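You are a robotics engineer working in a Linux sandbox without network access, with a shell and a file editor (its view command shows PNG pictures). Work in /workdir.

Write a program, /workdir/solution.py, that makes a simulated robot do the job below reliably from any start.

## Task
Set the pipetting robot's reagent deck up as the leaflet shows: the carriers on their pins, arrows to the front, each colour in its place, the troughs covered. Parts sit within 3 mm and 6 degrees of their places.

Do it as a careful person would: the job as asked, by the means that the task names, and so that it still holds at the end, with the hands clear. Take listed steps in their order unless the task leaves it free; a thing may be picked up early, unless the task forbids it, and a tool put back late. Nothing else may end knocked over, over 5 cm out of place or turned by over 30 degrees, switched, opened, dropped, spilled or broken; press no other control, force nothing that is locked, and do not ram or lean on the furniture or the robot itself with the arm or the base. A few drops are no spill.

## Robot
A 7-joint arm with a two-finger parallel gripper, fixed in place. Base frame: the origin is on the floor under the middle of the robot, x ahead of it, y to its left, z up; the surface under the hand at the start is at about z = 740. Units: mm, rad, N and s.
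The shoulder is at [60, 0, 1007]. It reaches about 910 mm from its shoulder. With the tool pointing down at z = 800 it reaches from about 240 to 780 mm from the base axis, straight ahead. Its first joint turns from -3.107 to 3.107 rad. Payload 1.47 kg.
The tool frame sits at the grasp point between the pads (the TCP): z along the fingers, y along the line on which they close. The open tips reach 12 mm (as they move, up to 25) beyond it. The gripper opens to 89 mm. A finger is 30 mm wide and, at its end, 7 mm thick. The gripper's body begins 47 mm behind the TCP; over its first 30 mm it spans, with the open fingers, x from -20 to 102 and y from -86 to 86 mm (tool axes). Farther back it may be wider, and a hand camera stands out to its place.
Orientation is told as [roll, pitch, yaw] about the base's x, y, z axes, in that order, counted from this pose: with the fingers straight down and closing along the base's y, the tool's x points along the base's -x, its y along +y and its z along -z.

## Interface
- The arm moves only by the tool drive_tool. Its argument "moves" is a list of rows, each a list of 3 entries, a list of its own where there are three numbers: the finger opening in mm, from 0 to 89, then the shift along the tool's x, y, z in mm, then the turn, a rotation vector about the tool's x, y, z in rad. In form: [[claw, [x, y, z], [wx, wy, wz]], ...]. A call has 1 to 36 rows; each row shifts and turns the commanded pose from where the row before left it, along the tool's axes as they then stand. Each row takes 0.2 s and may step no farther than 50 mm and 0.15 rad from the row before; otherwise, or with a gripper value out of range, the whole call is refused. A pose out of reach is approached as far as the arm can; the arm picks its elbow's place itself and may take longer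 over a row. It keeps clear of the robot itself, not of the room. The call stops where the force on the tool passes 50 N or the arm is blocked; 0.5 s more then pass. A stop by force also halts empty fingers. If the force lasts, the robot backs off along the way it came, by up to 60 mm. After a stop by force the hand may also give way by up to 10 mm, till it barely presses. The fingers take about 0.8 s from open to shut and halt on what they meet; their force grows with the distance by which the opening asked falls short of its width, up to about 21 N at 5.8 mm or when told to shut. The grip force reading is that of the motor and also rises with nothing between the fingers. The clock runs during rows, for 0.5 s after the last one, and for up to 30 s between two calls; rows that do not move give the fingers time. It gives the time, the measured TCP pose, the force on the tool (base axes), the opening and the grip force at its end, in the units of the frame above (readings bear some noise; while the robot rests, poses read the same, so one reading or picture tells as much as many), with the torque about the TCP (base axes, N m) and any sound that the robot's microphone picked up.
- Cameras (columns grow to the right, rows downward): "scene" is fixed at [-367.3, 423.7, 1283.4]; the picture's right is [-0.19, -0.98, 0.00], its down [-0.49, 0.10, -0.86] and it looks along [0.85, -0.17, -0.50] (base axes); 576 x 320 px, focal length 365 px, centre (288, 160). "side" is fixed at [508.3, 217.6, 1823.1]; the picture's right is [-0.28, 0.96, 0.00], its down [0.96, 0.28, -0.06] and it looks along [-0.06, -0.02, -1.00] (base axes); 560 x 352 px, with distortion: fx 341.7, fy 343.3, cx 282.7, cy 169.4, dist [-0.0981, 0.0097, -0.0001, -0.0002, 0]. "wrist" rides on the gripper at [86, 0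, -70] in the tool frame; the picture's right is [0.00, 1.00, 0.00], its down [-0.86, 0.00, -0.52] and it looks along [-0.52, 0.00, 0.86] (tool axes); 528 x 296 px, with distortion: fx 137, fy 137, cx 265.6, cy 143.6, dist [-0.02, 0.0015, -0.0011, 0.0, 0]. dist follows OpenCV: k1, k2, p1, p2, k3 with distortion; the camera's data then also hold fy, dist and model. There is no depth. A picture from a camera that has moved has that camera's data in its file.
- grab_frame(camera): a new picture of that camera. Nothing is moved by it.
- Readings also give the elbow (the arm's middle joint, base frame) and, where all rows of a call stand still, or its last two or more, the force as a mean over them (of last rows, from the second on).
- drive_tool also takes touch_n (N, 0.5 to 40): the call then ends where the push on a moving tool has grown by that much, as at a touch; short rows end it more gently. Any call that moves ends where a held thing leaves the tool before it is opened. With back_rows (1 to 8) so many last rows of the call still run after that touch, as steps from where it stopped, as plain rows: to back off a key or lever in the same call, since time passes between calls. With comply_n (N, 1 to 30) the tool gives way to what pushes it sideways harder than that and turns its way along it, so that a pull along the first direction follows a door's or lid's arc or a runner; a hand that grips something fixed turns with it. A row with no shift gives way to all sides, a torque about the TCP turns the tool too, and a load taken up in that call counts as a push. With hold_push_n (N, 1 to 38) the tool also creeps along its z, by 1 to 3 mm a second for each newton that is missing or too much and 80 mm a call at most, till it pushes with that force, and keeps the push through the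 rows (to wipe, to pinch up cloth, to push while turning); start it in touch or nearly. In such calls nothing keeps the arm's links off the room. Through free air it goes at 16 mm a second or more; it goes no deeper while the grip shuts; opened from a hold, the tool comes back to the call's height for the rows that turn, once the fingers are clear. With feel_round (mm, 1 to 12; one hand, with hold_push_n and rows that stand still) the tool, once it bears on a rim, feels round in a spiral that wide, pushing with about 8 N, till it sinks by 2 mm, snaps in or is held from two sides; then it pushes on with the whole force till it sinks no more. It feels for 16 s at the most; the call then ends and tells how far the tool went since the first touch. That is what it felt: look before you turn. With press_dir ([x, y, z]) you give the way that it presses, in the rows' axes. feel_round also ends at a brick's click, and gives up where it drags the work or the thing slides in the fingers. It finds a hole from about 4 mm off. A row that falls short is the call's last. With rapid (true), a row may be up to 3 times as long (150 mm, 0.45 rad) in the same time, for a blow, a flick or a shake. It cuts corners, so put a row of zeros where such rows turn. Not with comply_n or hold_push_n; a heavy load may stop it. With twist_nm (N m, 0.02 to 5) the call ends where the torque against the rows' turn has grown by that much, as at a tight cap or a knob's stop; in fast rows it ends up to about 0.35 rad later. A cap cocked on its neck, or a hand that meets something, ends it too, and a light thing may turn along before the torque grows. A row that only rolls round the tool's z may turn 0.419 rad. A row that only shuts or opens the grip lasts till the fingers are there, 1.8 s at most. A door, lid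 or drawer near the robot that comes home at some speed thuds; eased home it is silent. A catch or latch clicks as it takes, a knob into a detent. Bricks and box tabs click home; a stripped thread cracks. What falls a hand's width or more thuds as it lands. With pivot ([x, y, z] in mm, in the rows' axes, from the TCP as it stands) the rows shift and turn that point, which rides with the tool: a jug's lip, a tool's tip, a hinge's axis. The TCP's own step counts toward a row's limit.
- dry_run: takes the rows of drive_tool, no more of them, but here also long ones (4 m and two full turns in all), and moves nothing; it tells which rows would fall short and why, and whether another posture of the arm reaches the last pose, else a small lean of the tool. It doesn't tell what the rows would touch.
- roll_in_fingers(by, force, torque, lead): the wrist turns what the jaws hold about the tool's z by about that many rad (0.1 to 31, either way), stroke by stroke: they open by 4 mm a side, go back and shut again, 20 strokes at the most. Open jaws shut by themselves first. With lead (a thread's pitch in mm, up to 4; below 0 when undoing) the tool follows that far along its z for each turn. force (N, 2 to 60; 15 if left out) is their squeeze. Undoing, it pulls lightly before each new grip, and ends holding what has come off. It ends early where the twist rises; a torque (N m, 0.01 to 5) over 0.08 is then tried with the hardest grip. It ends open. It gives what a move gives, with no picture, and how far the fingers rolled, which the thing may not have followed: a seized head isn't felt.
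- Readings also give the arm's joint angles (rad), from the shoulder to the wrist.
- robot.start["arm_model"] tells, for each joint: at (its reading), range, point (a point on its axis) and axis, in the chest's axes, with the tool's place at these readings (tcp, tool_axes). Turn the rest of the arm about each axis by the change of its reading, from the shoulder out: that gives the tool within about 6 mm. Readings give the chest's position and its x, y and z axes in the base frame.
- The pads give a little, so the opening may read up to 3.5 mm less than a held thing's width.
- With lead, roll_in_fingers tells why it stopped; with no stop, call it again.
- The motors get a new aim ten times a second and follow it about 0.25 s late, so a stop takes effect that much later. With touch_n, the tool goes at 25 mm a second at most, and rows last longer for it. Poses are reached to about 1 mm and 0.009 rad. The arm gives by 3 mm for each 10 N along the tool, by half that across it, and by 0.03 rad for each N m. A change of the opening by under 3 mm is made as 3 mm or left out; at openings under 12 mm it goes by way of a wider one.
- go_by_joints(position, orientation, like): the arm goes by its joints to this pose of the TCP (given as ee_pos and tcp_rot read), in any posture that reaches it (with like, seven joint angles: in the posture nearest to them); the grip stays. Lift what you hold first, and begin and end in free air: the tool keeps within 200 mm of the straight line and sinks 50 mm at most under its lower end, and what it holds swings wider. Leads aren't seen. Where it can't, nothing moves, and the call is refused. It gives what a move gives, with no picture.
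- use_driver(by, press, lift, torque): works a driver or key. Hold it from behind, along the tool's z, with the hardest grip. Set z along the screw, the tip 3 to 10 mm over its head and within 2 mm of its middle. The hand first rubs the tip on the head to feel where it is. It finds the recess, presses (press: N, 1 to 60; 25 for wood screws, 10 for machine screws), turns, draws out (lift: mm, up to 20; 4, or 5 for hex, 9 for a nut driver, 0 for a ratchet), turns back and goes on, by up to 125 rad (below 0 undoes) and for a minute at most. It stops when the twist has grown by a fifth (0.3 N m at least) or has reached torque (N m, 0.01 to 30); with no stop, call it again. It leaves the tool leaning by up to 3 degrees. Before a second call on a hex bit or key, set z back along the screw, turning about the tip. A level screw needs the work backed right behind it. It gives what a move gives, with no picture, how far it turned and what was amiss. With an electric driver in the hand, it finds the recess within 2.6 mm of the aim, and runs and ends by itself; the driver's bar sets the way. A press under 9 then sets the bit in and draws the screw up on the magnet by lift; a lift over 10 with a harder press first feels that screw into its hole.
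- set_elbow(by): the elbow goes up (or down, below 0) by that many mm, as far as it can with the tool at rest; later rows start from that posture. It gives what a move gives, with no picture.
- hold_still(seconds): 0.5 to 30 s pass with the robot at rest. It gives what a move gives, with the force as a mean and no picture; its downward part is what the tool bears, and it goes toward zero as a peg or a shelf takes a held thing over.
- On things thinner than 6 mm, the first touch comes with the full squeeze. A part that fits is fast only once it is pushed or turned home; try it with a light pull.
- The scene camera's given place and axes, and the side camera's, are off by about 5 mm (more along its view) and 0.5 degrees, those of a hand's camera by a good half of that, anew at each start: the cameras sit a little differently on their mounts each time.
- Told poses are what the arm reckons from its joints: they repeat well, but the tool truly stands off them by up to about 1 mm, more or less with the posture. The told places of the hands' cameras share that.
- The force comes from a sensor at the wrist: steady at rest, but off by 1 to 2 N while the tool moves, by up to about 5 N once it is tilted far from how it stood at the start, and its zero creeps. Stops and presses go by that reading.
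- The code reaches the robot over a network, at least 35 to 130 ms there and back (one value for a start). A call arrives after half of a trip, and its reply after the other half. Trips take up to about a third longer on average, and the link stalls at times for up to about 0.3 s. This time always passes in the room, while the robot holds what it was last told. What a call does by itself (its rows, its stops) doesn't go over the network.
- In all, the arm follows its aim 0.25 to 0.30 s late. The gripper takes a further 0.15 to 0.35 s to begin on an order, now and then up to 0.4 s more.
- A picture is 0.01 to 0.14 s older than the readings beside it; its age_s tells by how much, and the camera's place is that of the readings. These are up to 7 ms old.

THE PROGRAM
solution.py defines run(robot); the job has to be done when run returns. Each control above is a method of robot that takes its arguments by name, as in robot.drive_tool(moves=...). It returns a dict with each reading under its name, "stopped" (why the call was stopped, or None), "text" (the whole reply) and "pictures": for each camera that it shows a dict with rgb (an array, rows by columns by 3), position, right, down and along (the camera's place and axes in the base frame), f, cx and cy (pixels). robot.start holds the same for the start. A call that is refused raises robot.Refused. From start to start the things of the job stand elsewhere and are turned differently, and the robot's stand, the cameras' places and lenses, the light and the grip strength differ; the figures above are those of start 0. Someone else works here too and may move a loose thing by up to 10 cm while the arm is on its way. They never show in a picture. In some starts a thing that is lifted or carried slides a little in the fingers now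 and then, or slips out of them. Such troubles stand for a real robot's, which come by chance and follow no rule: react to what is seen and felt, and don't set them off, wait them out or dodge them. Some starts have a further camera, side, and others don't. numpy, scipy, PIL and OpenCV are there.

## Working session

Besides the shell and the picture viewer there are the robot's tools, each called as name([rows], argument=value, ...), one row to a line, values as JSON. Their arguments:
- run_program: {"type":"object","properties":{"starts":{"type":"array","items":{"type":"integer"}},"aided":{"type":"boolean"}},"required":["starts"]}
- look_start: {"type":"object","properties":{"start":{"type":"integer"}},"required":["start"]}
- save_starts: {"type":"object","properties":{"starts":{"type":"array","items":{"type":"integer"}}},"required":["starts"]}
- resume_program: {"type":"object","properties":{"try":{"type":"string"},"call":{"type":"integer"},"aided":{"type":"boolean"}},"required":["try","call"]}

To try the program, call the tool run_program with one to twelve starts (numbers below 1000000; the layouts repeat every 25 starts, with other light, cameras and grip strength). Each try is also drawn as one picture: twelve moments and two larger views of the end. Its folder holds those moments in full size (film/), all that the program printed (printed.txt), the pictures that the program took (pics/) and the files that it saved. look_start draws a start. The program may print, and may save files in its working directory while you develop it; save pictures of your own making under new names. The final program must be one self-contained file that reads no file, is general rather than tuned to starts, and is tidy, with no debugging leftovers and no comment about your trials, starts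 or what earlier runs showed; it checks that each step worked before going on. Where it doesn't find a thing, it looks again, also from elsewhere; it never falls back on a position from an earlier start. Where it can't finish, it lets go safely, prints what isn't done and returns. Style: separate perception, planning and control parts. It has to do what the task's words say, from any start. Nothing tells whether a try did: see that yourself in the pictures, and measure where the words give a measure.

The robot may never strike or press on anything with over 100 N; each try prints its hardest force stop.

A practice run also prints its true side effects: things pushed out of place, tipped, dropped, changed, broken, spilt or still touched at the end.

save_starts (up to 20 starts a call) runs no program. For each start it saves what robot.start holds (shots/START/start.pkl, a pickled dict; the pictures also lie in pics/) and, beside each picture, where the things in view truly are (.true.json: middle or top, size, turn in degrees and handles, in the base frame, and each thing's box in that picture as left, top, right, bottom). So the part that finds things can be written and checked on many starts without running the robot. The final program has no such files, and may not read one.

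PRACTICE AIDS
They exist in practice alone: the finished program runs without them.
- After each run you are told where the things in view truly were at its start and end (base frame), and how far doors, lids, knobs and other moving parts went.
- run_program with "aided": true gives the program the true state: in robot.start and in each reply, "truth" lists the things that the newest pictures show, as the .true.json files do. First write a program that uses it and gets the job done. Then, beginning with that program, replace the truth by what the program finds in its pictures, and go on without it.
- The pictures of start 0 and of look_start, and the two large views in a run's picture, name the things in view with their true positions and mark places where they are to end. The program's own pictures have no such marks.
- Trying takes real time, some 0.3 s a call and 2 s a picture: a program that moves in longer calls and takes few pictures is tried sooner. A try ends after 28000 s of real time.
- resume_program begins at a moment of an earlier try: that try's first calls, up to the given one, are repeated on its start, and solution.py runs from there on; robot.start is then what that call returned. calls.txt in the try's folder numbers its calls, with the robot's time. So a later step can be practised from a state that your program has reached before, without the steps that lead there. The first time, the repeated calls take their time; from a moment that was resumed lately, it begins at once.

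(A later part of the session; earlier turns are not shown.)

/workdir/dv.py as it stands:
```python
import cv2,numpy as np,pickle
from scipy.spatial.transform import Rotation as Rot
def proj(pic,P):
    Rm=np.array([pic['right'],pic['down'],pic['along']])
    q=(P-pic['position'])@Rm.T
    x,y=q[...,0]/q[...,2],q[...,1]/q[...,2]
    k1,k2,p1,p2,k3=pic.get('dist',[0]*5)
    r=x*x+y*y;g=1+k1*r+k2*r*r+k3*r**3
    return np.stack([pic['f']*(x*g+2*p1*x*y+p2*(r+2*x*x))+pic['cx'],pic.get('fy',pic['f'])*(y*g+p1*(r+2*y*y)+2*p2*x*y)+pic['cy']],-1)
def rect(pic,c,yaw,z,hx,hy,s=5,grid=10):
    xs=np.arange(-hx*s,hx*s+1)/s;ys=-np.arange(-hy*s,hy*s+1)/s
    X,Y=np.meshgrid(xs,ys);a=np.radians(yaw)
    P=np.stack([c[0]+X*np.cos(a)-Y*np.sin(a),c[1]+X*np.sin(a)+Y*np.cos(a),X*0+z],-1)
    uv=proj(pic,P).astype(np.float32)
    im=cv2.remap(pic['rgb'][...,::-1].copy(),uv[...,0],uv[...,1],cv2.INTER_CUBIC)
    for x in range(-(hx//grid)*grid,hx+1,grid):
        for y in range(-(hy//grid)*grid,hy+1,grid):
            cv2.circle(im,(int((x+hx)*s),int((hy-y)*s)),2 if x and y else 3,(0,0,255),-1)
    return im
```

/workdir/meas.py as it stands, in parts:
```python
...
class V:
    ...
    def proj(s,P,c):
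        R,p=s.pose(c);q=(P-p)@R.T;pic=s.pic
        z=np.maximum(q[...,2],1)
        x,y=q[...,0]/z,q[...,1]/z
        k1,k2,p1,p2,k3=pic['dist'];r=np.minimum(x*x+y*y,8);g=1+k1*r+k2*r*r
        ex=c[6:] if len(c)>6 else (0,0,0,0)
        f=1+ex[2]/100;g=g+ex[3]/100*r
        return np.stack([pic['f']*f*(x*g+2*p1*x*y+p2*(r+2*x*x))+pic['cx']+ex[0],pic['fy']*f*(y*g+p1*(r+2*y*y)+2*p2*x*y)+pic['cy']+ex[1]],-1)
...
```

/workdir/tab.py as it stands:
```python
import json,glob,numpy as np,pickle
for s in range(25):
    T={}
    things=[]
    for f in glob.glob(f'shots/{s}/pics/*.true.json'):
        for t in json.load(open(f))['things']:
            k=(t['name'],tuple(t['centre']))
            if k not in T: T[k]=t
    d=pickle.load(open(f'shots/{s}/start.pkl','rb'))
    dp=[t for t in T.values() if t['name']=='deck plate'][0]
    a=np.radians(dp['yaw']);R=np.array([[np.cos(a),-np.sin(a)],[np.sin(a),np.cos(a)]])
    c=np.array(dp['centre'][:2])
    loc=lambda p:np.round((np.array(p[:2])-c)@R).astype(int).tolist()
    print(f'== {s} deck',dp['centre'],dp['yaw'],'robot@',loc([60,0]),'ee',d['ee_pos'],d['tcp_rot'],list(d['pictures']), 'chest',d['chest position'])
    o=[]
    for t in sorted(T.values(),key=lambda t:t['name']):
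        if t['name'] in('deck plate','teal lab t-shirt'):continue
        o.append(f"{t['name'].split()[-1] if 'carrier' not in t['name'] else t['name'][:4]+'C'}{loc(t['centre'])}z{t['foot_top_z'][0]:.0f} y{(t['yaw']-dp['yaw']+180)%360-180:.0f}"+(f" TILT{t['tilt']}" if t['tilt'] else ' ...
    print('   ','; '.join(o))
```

View /workdir/v/g0.png

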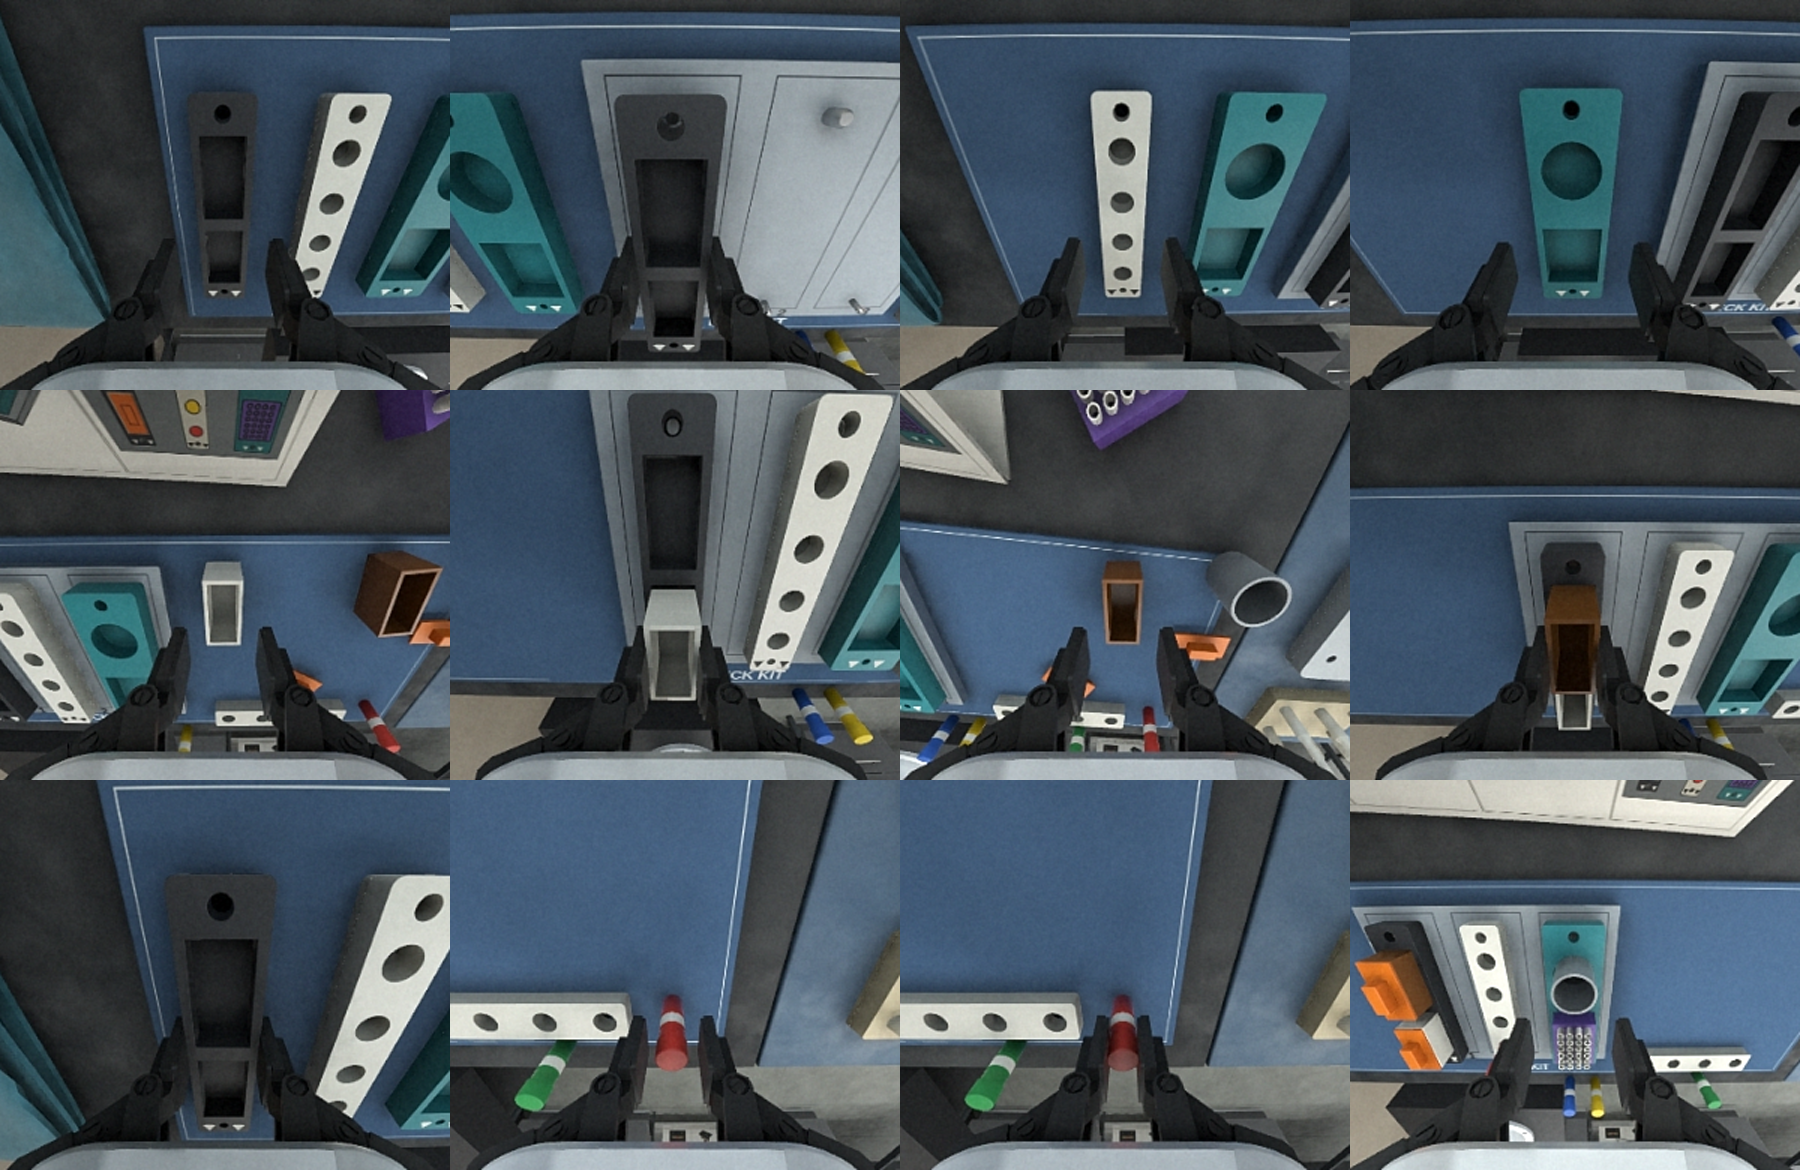

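View /workdir/v/g1.png

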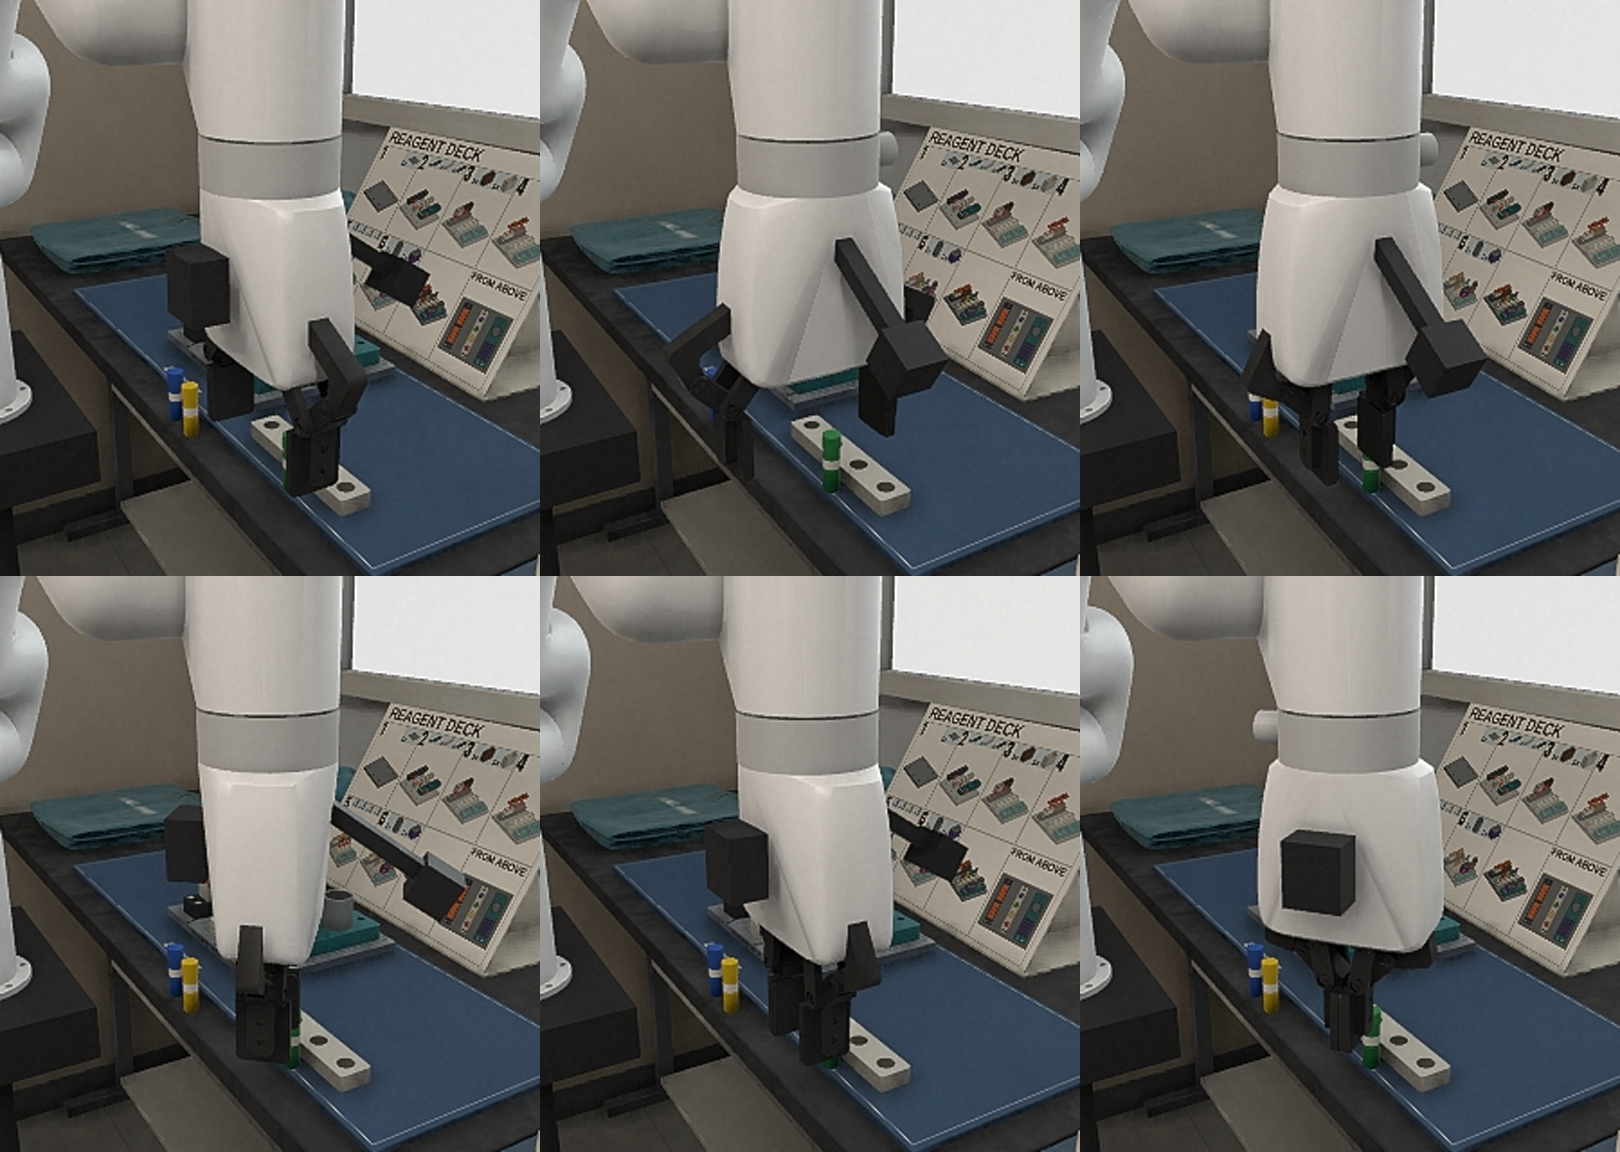

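```bash
mkdir -p /workdir/src; cd /workdir
cat > src/a_head.py <<'E'
"""Set up the pipetting robot's reagent deck as its leaflet shows.

The hand camera is calibrated on the deck plate and surveys the bench.  Then each
part in turn is looked at closely, gripped, measured again in the fingers, lowered
into its place under force watch and checked.  A part that lies on its side, upside
down or at the edge of reach is first set down on a free spot and gripped anew.

Sections: geometry, the kit, the robot's body, perception, planning, control, the job.
Units are mm, rad and N.  Poses are 4 x 4 matrices in the robot's base frame.
"""
import itertools
from dataclasses import dataclass

import cv2
import numpy as np
from scipy.spatial.transform import Rotation

E
cat > src/b_geom.py <<'E'

# ======================================================================== geometry

X, Y, Z = np.eye(3)


def pose(place=(0, 0, 0), turn=(0, 0, 0)):
    """The pose with this origin and this rotation (a vector or a matrix)."""
    turn = np.asarray(turn, float)
    out = np.eye(4)
    out[:3, :3] = turn if turn.ndim == 2 else cv2.Rodrigues(turn)[0]
    out[:3, 3] = place
    return out


def spin(vector):
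    return pose(turn=vector)


def inverse(T):
    return pose(-T[:3, :3].T @ T[:3, 3], T[:3, :3].T)


def carry(T, points):
    return np.asarray(points, float) @ T[:3, :3].T + T[:3, 3]


def shifted(T, by):
    return pose(by) @ T


def turn_between(A, B):
    """The rotation vector, in the base's axes, that turns pose A into pose B."""
    return Rotation.from_matrix(B[:3, :3] @ A[:3, :3].T).as_rotvec()


def blend(A, B, share):
    turn = spin(share * turn_between(A, B))[:3, :3]
    return pose(A[:3, 3] + share * (B[:3, 3] - A[:3, 3]), turn @ A[:3, :3])


def norm(vectors):
    return np.linalg.norm(vectors, axis=-1)


def unit(vectors):
    return vectors / (norm(vectors)[..., None] + 1e-12)


def distance(A, B):
    return norm(A[:3, 3] - B[:3, 3])


def wrap(angle):
    return (angle + np.pi) % (2 * np.pi) - np.pi


def tilt(T):
    """The angle between a pose's z axis and the vertical."""
    return np.arccos(np.clip(T[2, 2], -1, 1))


class Solid:
    """A box, or a cylinder about its own z, with the given half sizes."""

    def __init__(self, frame, half, is_round=False):
        self.frame, self.half, self.is_round = frame, np.asarray(half, float), is_round
        self.radius = norm(self.half)

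    @classmethod
    def between(cls, xs, ys, zs, is_round=False):
        spans = np.array([xs, ys, zs], float)
        return cls(pose(spans.mean(1)), abs(spans[:, 1] - spans[:, 0]) / 2, is_round)

    def moved(self, T):
        return Solid(T @ self.frame, self.half, self.is_round)

    def local(self, points):
        return (points - self.frame[:3, 3]) @ self.frame[:3, :3]

    def gap(self, points):
        """The signed distance of points from the surface."""
        q = abs(self.local(points))
        if self.is_round:
            q = np.stack([norm(q[..., :2]), q[..., 2]], -1) - self.half[1:]
        else:
            q = q - self.half
        return norm(np.maximum(q, 0)) + np.minimum(q.max(-1), 0)

    def hides(self, points, eye, margin=0.0):
        """Whether the solid, grown by the margin, lies between the eye and each point."""
        start, half = self.local(eye), self.half + margin
        ray = self.local(points) - start + 1e-9
        ends = np.sort([(-half - start) / ray, (half - start) / ray], axis=0)
        enter, leave = ends[0].max(-1), ends[1].min(-1)
        if self.is_round:
            a, b = (ray[..., :2] ** 2).sum(-1), ray[..., :2] @ start[:2]
            square = b * b - a * (start[:2] @ start[:2] - half[0] ** 2)
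            root = np.sqrt(np.maximum(square, 0))
            enter, leave = np.maximum(enter, (-b - root) / a), np.minimum(leave, (-b + root) / a)
        return (enter < leave) & (enter < 1) & (leave > 0)

    def surface(self, step):
        """Points that cover the surface, about a step apart."""
        ticks = [np.linspace(-1, 1, int(np.ceil(2 * h / step)) + 1) for h in self.half]
        grid = np.stack(np.meshgrid(*ticks), -1).reshape(-1, 3)
        grid = grid[abs(grid).max(1) == 1]
        if self.is_round:
            grid[:, :2] = unit(grid[:, :2]) * abs(grid[:, :2]).max(1, keepdims=True)
        return carry(self.frame, grid * self.half)

E
cat > src/d_body.py <<'E'

# ================================================================ the robot's body

FULL_OPENING = 89.0
FINGERS_DOWN = np.diag([-1.0, 1.0, -1.0])


def tip_reach(opening):
    """How far the fingertips stand out beyond the TCP; they swing on 55 mm links."""
    return np.sqrt(55.0 ** 2 - (opening / 2 - 9) ** 2) - 30


def finger_solids(opening):
    face, tip = opening / 2, tip_reach(opening)
    links = [(15.5, 0, 8, tip - 18, tip), (15.5, 0, 13, tip - 36, tip - 18),
             (15.5, 2, 23, tip - 52, tip - 36), (11, 0, 42, -95, tip - 50)]
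    return [Solid.between((-x, x), (side * (face + y0), side * (face + y1)), (z0, z1))
            for side in (-1, 1) for x, y0, y1, z0, z1 in links]


HAND_SOLIDS = [Solid.between((-22, 22), (-53, 53), (-77, -47)),
               Solid.between((-60, 38), (-53, 53), (-150, -77)),
               Solid.between((-46, 46), (-46, 46), (-290, -150), True)]
CAMERA_SOLIDS = [Solid.between((72, 112), (-16, 16), (-102, -58)),
                 Solid.between((38, 80), (-8, 8), (-132, -80))]


def tool_pose(place, heading, lean=0.0):
    """Fingers down with the camera toward the heading, then leant about the closing line.

    A lean above zero brings the fingertips toward the camera's side.
    """
    return pose(place, (spin(Z * (heading + np.pi)) @ pose(turn=FINGERS_DOWN) @ spin(Y * lean))[:3, :3])


class Kinematics:
    """The arm in its plain posture: elbow up, in the plane of shoulder and wrist."""

    FREE = [0, 1, 3, 4, 5, 6]

    def __init__(self, start):
        model = start["arm_model"]
        chest = pose(start["chest position"], np.transpose(start["chest axes"]))
        self.at, self.limits = np.array(model["at"]), np.array(model["range"])
        self.points = carry(chest, model["point"])
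        self.axes = unit(np.array(model["axis"]) @ chest[:3, :3].T)
        self.tool = chest @ pose(model["tcp"], np.transpose(model["tool_axes"]))
        self.shoulder = self.points[0]

    def forward(self, joints):
        """Tool poses, and the joints' points and axes, for rows of joint angles."""
        T = np.tile(np.eye(4), (len(joints), 1, 1))
        points, axes = [], []
        for point, axis, angle in zip(self.points, self.axes, (joints - self.at).T):
            points.append(T[:, :3, :3] @ point + T[:, :3, 3])
            axes.append(T[:, :3, :3] @ axis)
            link = np.tile(np.eye(4), (len(joints), 1, 1))
            link[:, :3, :3] = Rotation.from_rotvec(angle[:, None] * axis).as_matrix()
            link[:, :3, 3] = point - link[:, :3, :3] @ point
            T = T @ link
        return T @ self.tool, np.stack(points, 1), np.stack(axes, 1)

    def solve(self, goals):
        """Joint angles for tool poses, and whether each is reached with room to spare."""
        goals = np.asarray(goals)
        wrist = goals[:, :3, 3] - 250 * goals[:, :3, 2] - self.shoulder
        bearing = np.arctan2(wrist[:, 1], wrist[:, 0])
        closing = np.arctan2(-goals[:, 0, 1], goals[:, 1, 1])
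        joints = np.tile([0, 0.1, 0, 2.0, 0, 1.1, 0], (len(goals), 1))
        joints[:, 0], joints[:, 6] = bearing, wrap(bearing - closing - np.pi)
        for _ in range(25):
            T, points, axes = self.forward(joints)
            turn = Rotation.from_matrix(goals[:, :3, :3] @ T[:, :3, :3].transpose(0, 2, 1))
            miss = np.hstack([(goals - T)[:, :3, 3] / 300, turn.as_rotvec()])
            if abs(miss).max() < 1e-3:
                break
            slope = np.dstack([np.cross(axes, T[:, None, :3, 3] - points) / 300, axes])[:, self.FREE]
            step = np.linalg.solve(slope @ slope.transpose(0, 2, 1) + 2e-3 * np.eye(6),
                                   slope @ miss[..., None])[..., 0]
            joints[:, self.FREE] += step / np.maximum(1, abs(step).max(1, keepdims=True) / 0.5)
        joints[:, 6] = wrap(joints[:, 6])
        inside = (joints > self.limits[:, 0] + 0.1) & (joints < self.limits[:, 1] - 0.08)
        bent = (joints[:, 3] > 0.65) & (joints[:, 5] > 0.15)
        return joints, (abs(miss).max(1) < 5e-3) & inside.all(1) & bent

E
cat > k1.py <<'E'
import pickle
exec(''.join(open(f'src/{n}.py').read() for n in('a_head','b_geom','d_body')))
from dv import proj
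d=pickle.load(open('shots/22/start.pkl','rb'));K=Kinematics(d)
for z in (775,850,930,1000):
    rs=np.arange(120,800,5.);j,ok=K.solve([tool_pose((60+r,0,z),0) for r in rs]);print(z,rs[ok].min(),rs[ok].max(),np.round(j[ok][[0,-1]],2).tolist())
for lean in (.3,.6,.9,1.1,-.3,-.6,-.9):
    rs=np.arange(0,950,5.);j,ok=K.solve([tool_pose((60+r,0,770),0,lean) for r in rs]);print(lean,rs[ok].min(),rs[ok].max(),np.round(j[ok][[0,-1]],2).tolist())
P=[l for l in pickle.load(open('runs/006_start22/log.pkl','rb')) if 'pic' in l]
ims=[]
for i,w in((-12,89),(-10,89),(-4,29.5),(-2,0),(-11,89),(-3,29.5)):
    l=P[i];k=1.8 if i%2==0 else 2.2
    im=cv2.resize(l['pic']['rgb'][...,::-1],None,fx=k,fy=k,interpolation=cv2.INTER_CUBIC);T=pose(l['p'],l['R'])
    for s in finger_solids(w)+(HAND_SOLIDS+CAMERA_SOLIDS if i%2==0 else HAND_SOLIDS[:1]):
        C=np.array(list(itertools.product((-1,1),repeat=3)))
        u=(proj(l['pic'],carry(T@s.frame,C*s.half)+(0 if i%2==0 else -np.array([l['pic']['right'],l['pic']['down'],l['pic']['along']]).T@[2.3,.7,-3.7]))+.5)*k
        for a in range(8):
            for b in range(a):
                if abs(C[a]-C[b]).sum()==2: cv2.line(im,tuple(u[a].astype(int).tolist()),tuple(u[b].astype(int).tolist()),(0,255,0),1)
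    ims.append(im[:,300:750] if i%2==0 else im[300:,130:1030])
cv2.imwrite('v/g0.png',np.vstack([np.hstack(ims[:4]),np.hstack(ims[4:])]))
E
python3 k1.py
```

```text
775 235.0 715.0 [[-0.0, -0.37, 0.0, 3.07, -0.0, 0.44, -0.0], [-0.0, 1.18, 0.0, 0.75, -0.0, 1.21, -0.0]]
850 210.0 710.0 [[-0.0, -0.86, 0.0, 3.07, -0.0, 0.93, -0.0], [-0.0, 1.07, 0.0, 0.73, -0.0, 1.34, -0.0]]
930 120.0 695.0 [[-0.0, -1.53, 0.0, 3.02, 0.0, 1.66, -0.0], [-0.0, 0.96, 0.0, 0.7, -0.0, 1.48, -0.0]]
1000 120.0 670.0 [[-0.0, -1.4, 0.0, 2.79, 0.0, 1.75, -0.0], [-0.0, 0.83, 0.0, 0.72, -0.0, 1.58, -0.0]]
0.3 525.0 785.0 [[-0.0, 0.39, 0.0, 2.3, 0.0, 0.15, -0.0], [-0.0, 1.25, 0.0, 0.74, -0.0, 0.86, -0.0]]
0.6 765.0 840.0 [[-0.0, 0.98, 0.0, 1.41, 0.0, 0.15, -0.0], [-0.0, 1.36, 0.0, 0.69, 0.0, 0.5, -0.0]]Traceback (most recent call last):
  File "/workdir/k1.py", line 8, in <module>
    rs=np.arange(0,950,5.);j,ok=K.solve([tool_pose((60+r,0,770),0,lean) for r in rs]);print(lean,rs[ok].min(),rs[ok].max(),np.round(j[ok][[0,-1]],2).tolist())
                                                                                                 ~~~~~~~~~~^^
    return umr_minimum(a, axis, None, out, keepdims, initial, where)
ValueError: zero-size array to reduction operation minimum which has no identity
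```

View /workdir/v/g0.png

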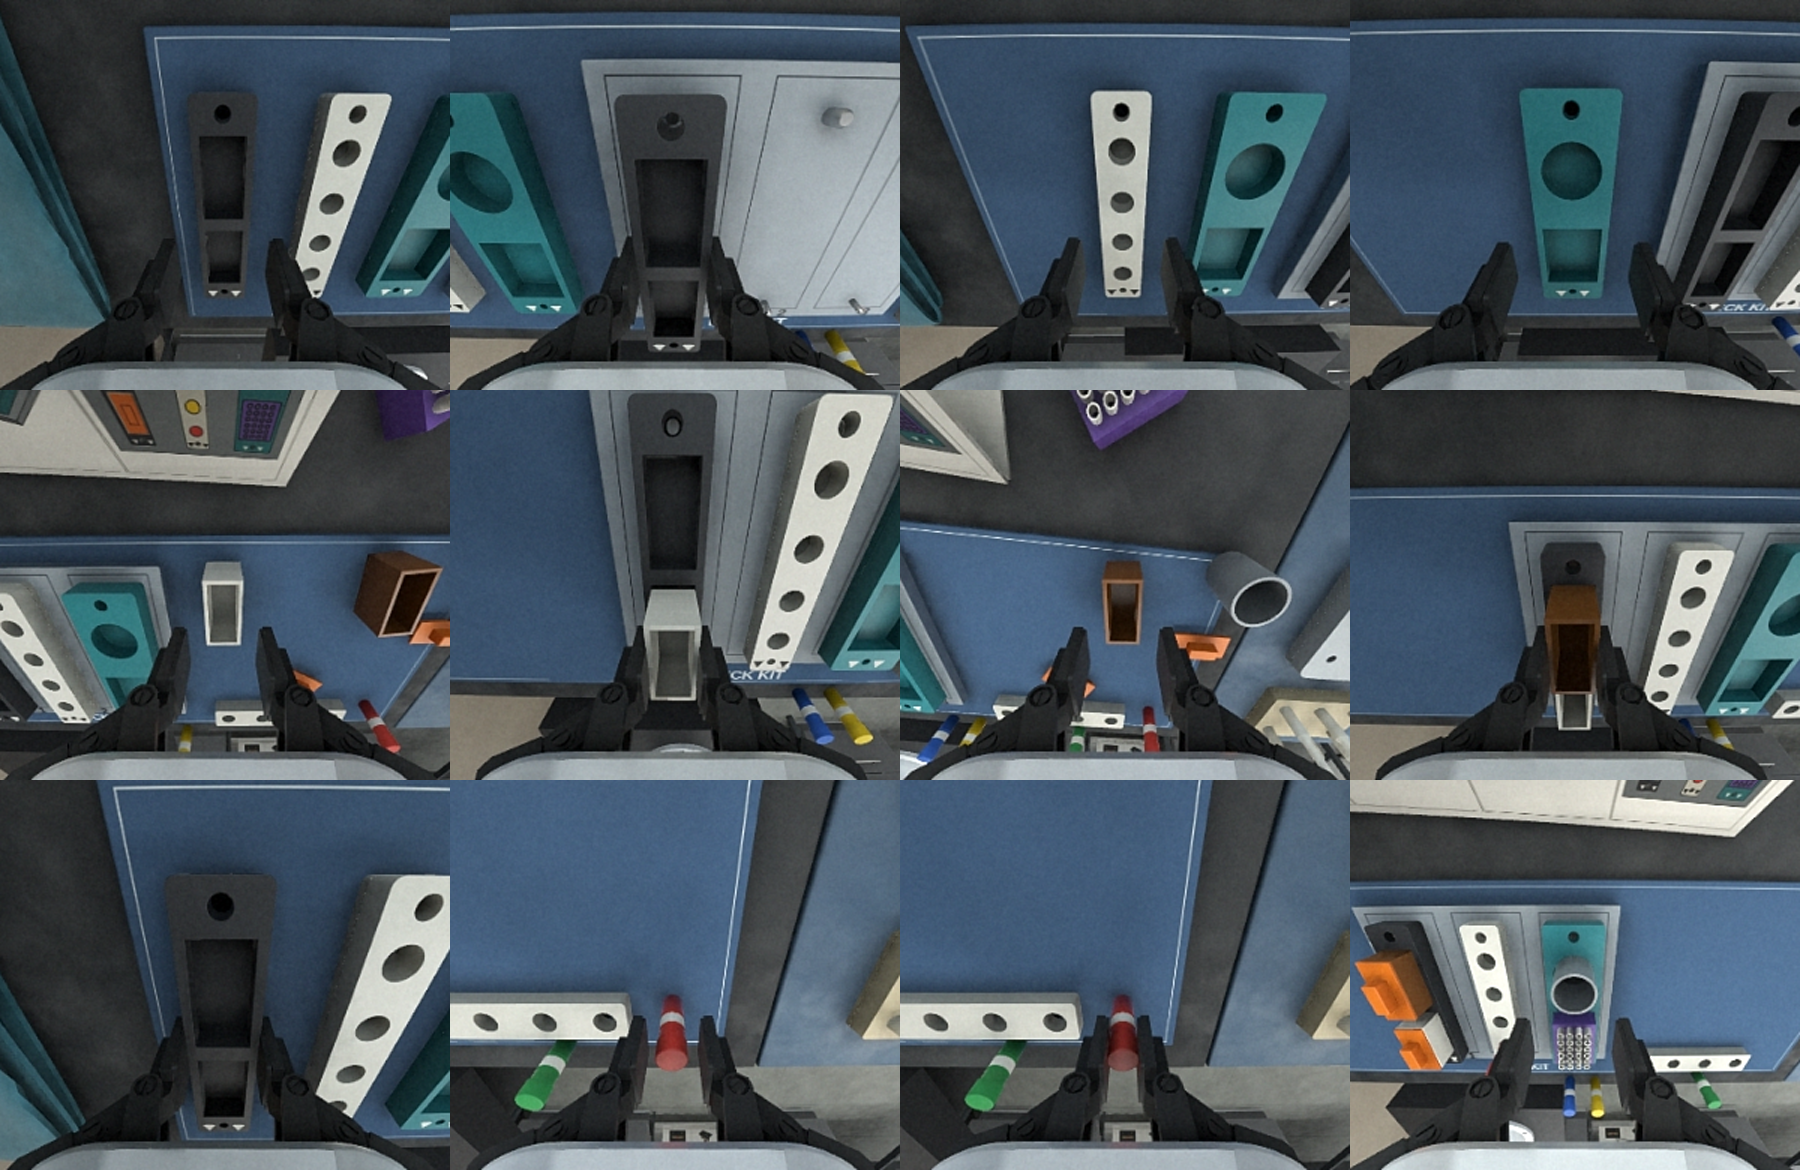

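```bash
cd /workdir; sed -i 's/        bent = (joints\[:, 3\] > 0.65) & (joints\[:, 5\] > 0.15)/        bent = joints[:, 3] > 0.65/' src/d_body.py; python3 k1.py
```

```text
775 235.0 715.0 [[-0.0, -0.37, 0.0, 3.07, -0.0, 0.44, -0.0], [-0.0, 1.18, 0.0, 0.75, -0.0, 1.21, -0.0]]
850 210.0 710.0 [[-0.0, -0.86, 0.0, 3.07, -0.0, 0.93, -0.0], [-0.0, 1.07, 0.0, 0.73, -0.0, 1.34, -0.0]]
930 120.0 695.0 [[-0.0, -1.53, 0.0, 3.02, 0.0, 1.66, -0.0], [-0.0, 0.96, 0.0, 0.7, -0.0, 1.48, -0.0]]
1000 120.0 670.0 [[-0.0, -1.4, 0.0, 2.79, 0.0, 1.75, -0.0], [-0.0, 0.83, 0.0, 0.72, -0.0, 1.58, -0.0]]
0.3 305.0 785.0 [[-0.0, -0.12, 0.0, 3.07, -0.0, -0.1, 0.0], [-0.0, 1.25, 0.0, 0.74, -0.0, 0.86, -0.0]]
0.6 345.0 840.0 [[-0.0, 0.22, 0.0, 3.06, -0.0, -0.75, -0.0], [-0.0, 1.36, 0.0, 0.69, 0.0, 0.5, -0.0]]
0.9 335.0 865.0 [[-0.0, 0.76, 0.0, 3.03, -0.0, -1.55, -0.0], [-0.0, 1.44, 0.0, 0.72, 0.0, 0.07, -0.0]]
1.1 435.0 865.0 [[-0.0, 0.87, 0.0, 2.72, -0.0, -1.54, -0.0], [-0.0, 1.52, 0.0, 0.73, -0.0, -0.21, 0.0]]
-0.3 160.0 640.0 [[-0.0, -0.4, 0.0, 3.07, -0.0, 0.77, -0.0], [-0.0, 1.19, 0.0, 0.72, -0.0, 1.53, -0.0]]
-0.6 85.0 565.0 [[-0.0, -0.32, 0.0, 3.06, -0.0, 1.0, -0.0], [-0.0, 1.22, 0.0, 0.7, -0.0, 1.83, -0.0]]
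-0.9 10.0 495.0 [[-0.0, -0.13, 0.0, 3.08, -0.0, 1.09, -0.0], [-0.0, 1.27, 0.0, 0.7, -0.0, 2.07, -0.0]]
```

View /workdir/v/g0.png

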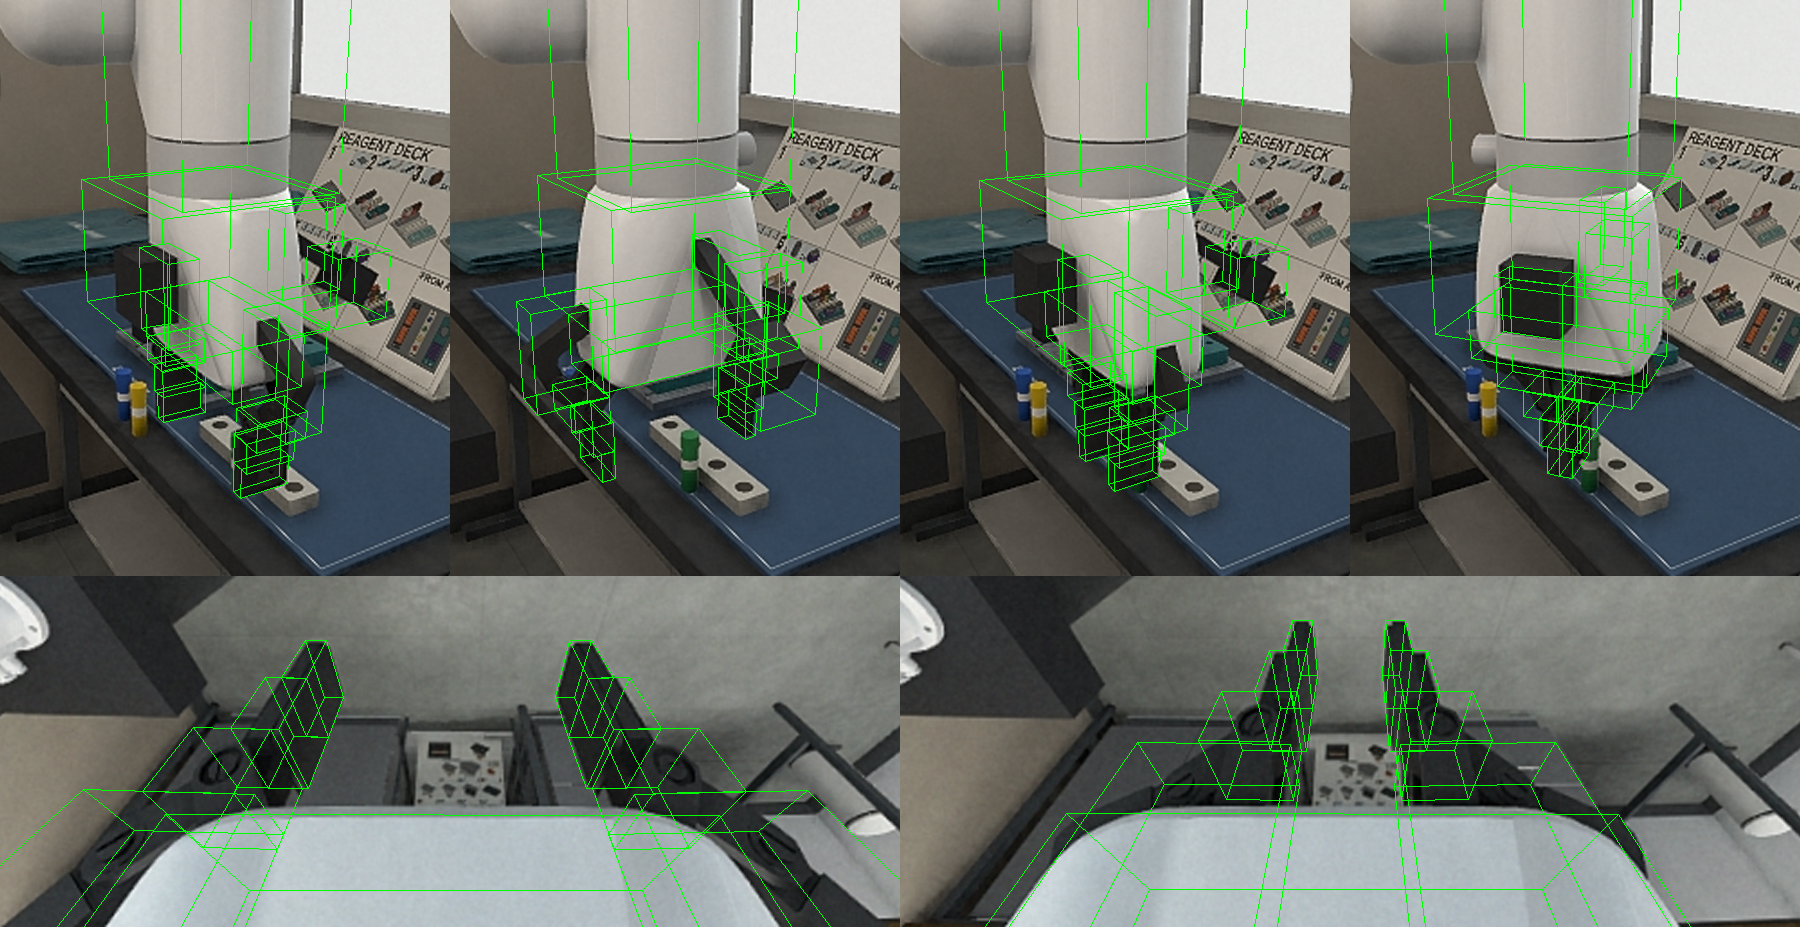

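```bash
cd /workdir; sed -i 's/(-53, 53), (-77, -47))/(-53, 53), (-77, -45))/; s/Solid.between((72, 112), (-16, 16), (-102, -58))/Solid.between((72, 120), (-16, 16), (-106, -58))/' src/d_body.py
cat > src/g_control.py <<'E'

# ========================================================================= control

class Arm:
    """Moves the tool along straight lines and keeps track of the commanded pose."""

    def __init__(self, robot):
        self.robot, self.reading = robot, robot.start
        self.claw, self.aim = FULL_OPENING, self.pose

    @property
    def pose(self):
        turn = Rotation.from_euler("xyz", self.reading["tcp_rot"]).as_matrix()
        return pose(self.reading["ee_pos"], turn @ FINGERS_DOWN)

    @property
    def opening(self):
        return self.reading["gripper_width"]

    @property
    def joints(self):
        return np.array(self.reading["joint angles"])

    def follow(self, path, step=40.0, **guard):
        """Go through the poses of a path; tell whether the last one was reached."""
        poses = [self.aim]
        for goal in path:
            start = poses[-1]
            count = int(max(distance(start, goal) / step, norm(turn_between(start, goal)) / 0.13)) + 1
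            poses += [blend(start, goal, (i + 1) / count) for i in range(count)]
        poses.append(poses[-1])
        for first in range(0, len(poses) - 1, 36):
            if not self._drive(poses[first:first + 37], guard):
                return False
        return True

    def _drive(self, poses, guard):
        steps = [inverse(a) @ b for a, b in zip(poses, poses[1:])]
        rows = [[self.claw, s[:3, 3].tolist(), turn_between(np.eye(4), s).tolist()] for s in steps]
        self.reading = self.robot.drive_tool(moves=rows, **guard)
        now, goal = self.pose, poses[-1]
        arrived = (self.reading["stopped"] is None and distance(now, goal) < 4
                   and norm(turn_between(now, goal)) < 0.03)
        trust = min(1.0, 0.25 + distance(poses[0], goal) / 300) if arrived else 1.0
        self.aim = blend(goal, now, trust)
        return arrived

    def set_opening(self, opening):
        self.claw = float(np.clip(opening, 0, FULL_OPENING))
        self.reading = self.robot.drive_tool(moves=[[self.claw, [0, 0, 0], [0, 0, 0]]] * 3)

    def take_posture(self, goal, joints):
        """Go to a pose by the joints, in the posture nearest to the given one."""
        angles = Rotation.from_matrix(goal[:3, :3] @ FINGERS_DOWN).as_euler("xyz")
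        try:
            self.reading = self.robot.go_by_joints(
                position=goal[:3, 3].tolist(), orientation=angles.tolist(), like=joints.tolist())
        except self.robot.Refused:
            return False
        self.aim = self.pose
        return True

    def picture(self, camera="wrist"):
        return self.robot.grab_frame(camera=camera)["pictures"][camera]

E
cat > col.py <<'E'
import pickle
def run(robot):
    arm=Arm(robot);K=Kinematics(robot.start);log=[]
    d=[t for t in robot.start['truth'] if t['name']=='deck plate'][0]
    D=pose((*d['centre'][:2],0),Z*np.radians(d['yaw']));fw=np.radians(d['yaw'])+np.pi/2
    truth={}
    def snap(tag):
        r=robot.grab_frame(camera='wrist')
        for t in r['truth']: truth[(t['name'],tuple(t['centre']))]=t
        log.append(dict(tag=tag,pic=dict(r['pictures']['wrist']),T=arm.pose,w=arm.opening,j=arm.joints))
    p=arm.pose[:3,3]-K.shoulder;az=np.arctan2(p[1],p[0])
    T=tool_pose((60+400*np.cos(az),400*np.sin(az),1060),az)
    arm.follow([shifted(arm.aim,Z*(1060-arm.aim[2,3]))])
    arm.take_posture(T,K.solve([T])[0][0]);snap('high')
    pd=D[:3,3]-K.shoulder;side=np.sign(wrap(np.arctan2(pd[1],pd[0])-fw)) or 1
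    for x,y,z,h,lean in [(0,0,900,0,0),(0,-10,850,0,.3),(0,0,860,-1.5*side,0),(0,0,860,1.5*side,0),(0,0,880,2.5*side,-.25),(-260,0,920,0,0),(-360,20,920,0,0),(-300,-20,920,1.2,0),(-130,-90,920,0,0),(170,-90,920,0,0),(220,10,920,0,0),(340,-60,920,0,0),(370,140,920,0,0),(340,30,920,-1.2,0)]:
        p=carry(D,(x,y,z))-K.shoulder;r=norm(p[:2]);p[:2]*=np.clip(r,250,660)/r
        T=tool_pose(p+K.shoulder,fw+h,lean);j,ok=K.solve([T])
        if not ok[0]: print('skip',x,y,h);continue
        path=[T]
        if abs(j[0,6]-arm.joints[6])>2:
            q=(T[:3,3]+arm.aim[:3,3])/2;a=np.arctan2(q[1],q[0]-60)
            path=[tool_pose(q,a-(j[0,6]+arm.joints[6])/2),T]
        if not arm.follow(path): print('short',x,y,h,arm.reading['stopped'])
        snap((x,y,z,h,lean));log[-1]['dj']=arm.joints-j[0];log[-1]['err']=arm.pose[:3,3]-T[:3,3]
    if 0:
        for k in range(4):
            arm.follow([T]);print(arm.pose[:3,3]-T[:3,3],turn_between(T,arm.pose))
    pickle.dump(dict(log=log,truth=list(truth.values()),start={k:(dict(v) if k=='pictures' else v) for k,v in dict(robot.start).items()}),open('log.pkl','wb'))
E
cat src/a_head.py src/b_geom.py src/d_body.py src/g_control.py col.py | sed 's/    if 0:/    if 1:/' > solution.py
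```

```text
(no output)
```

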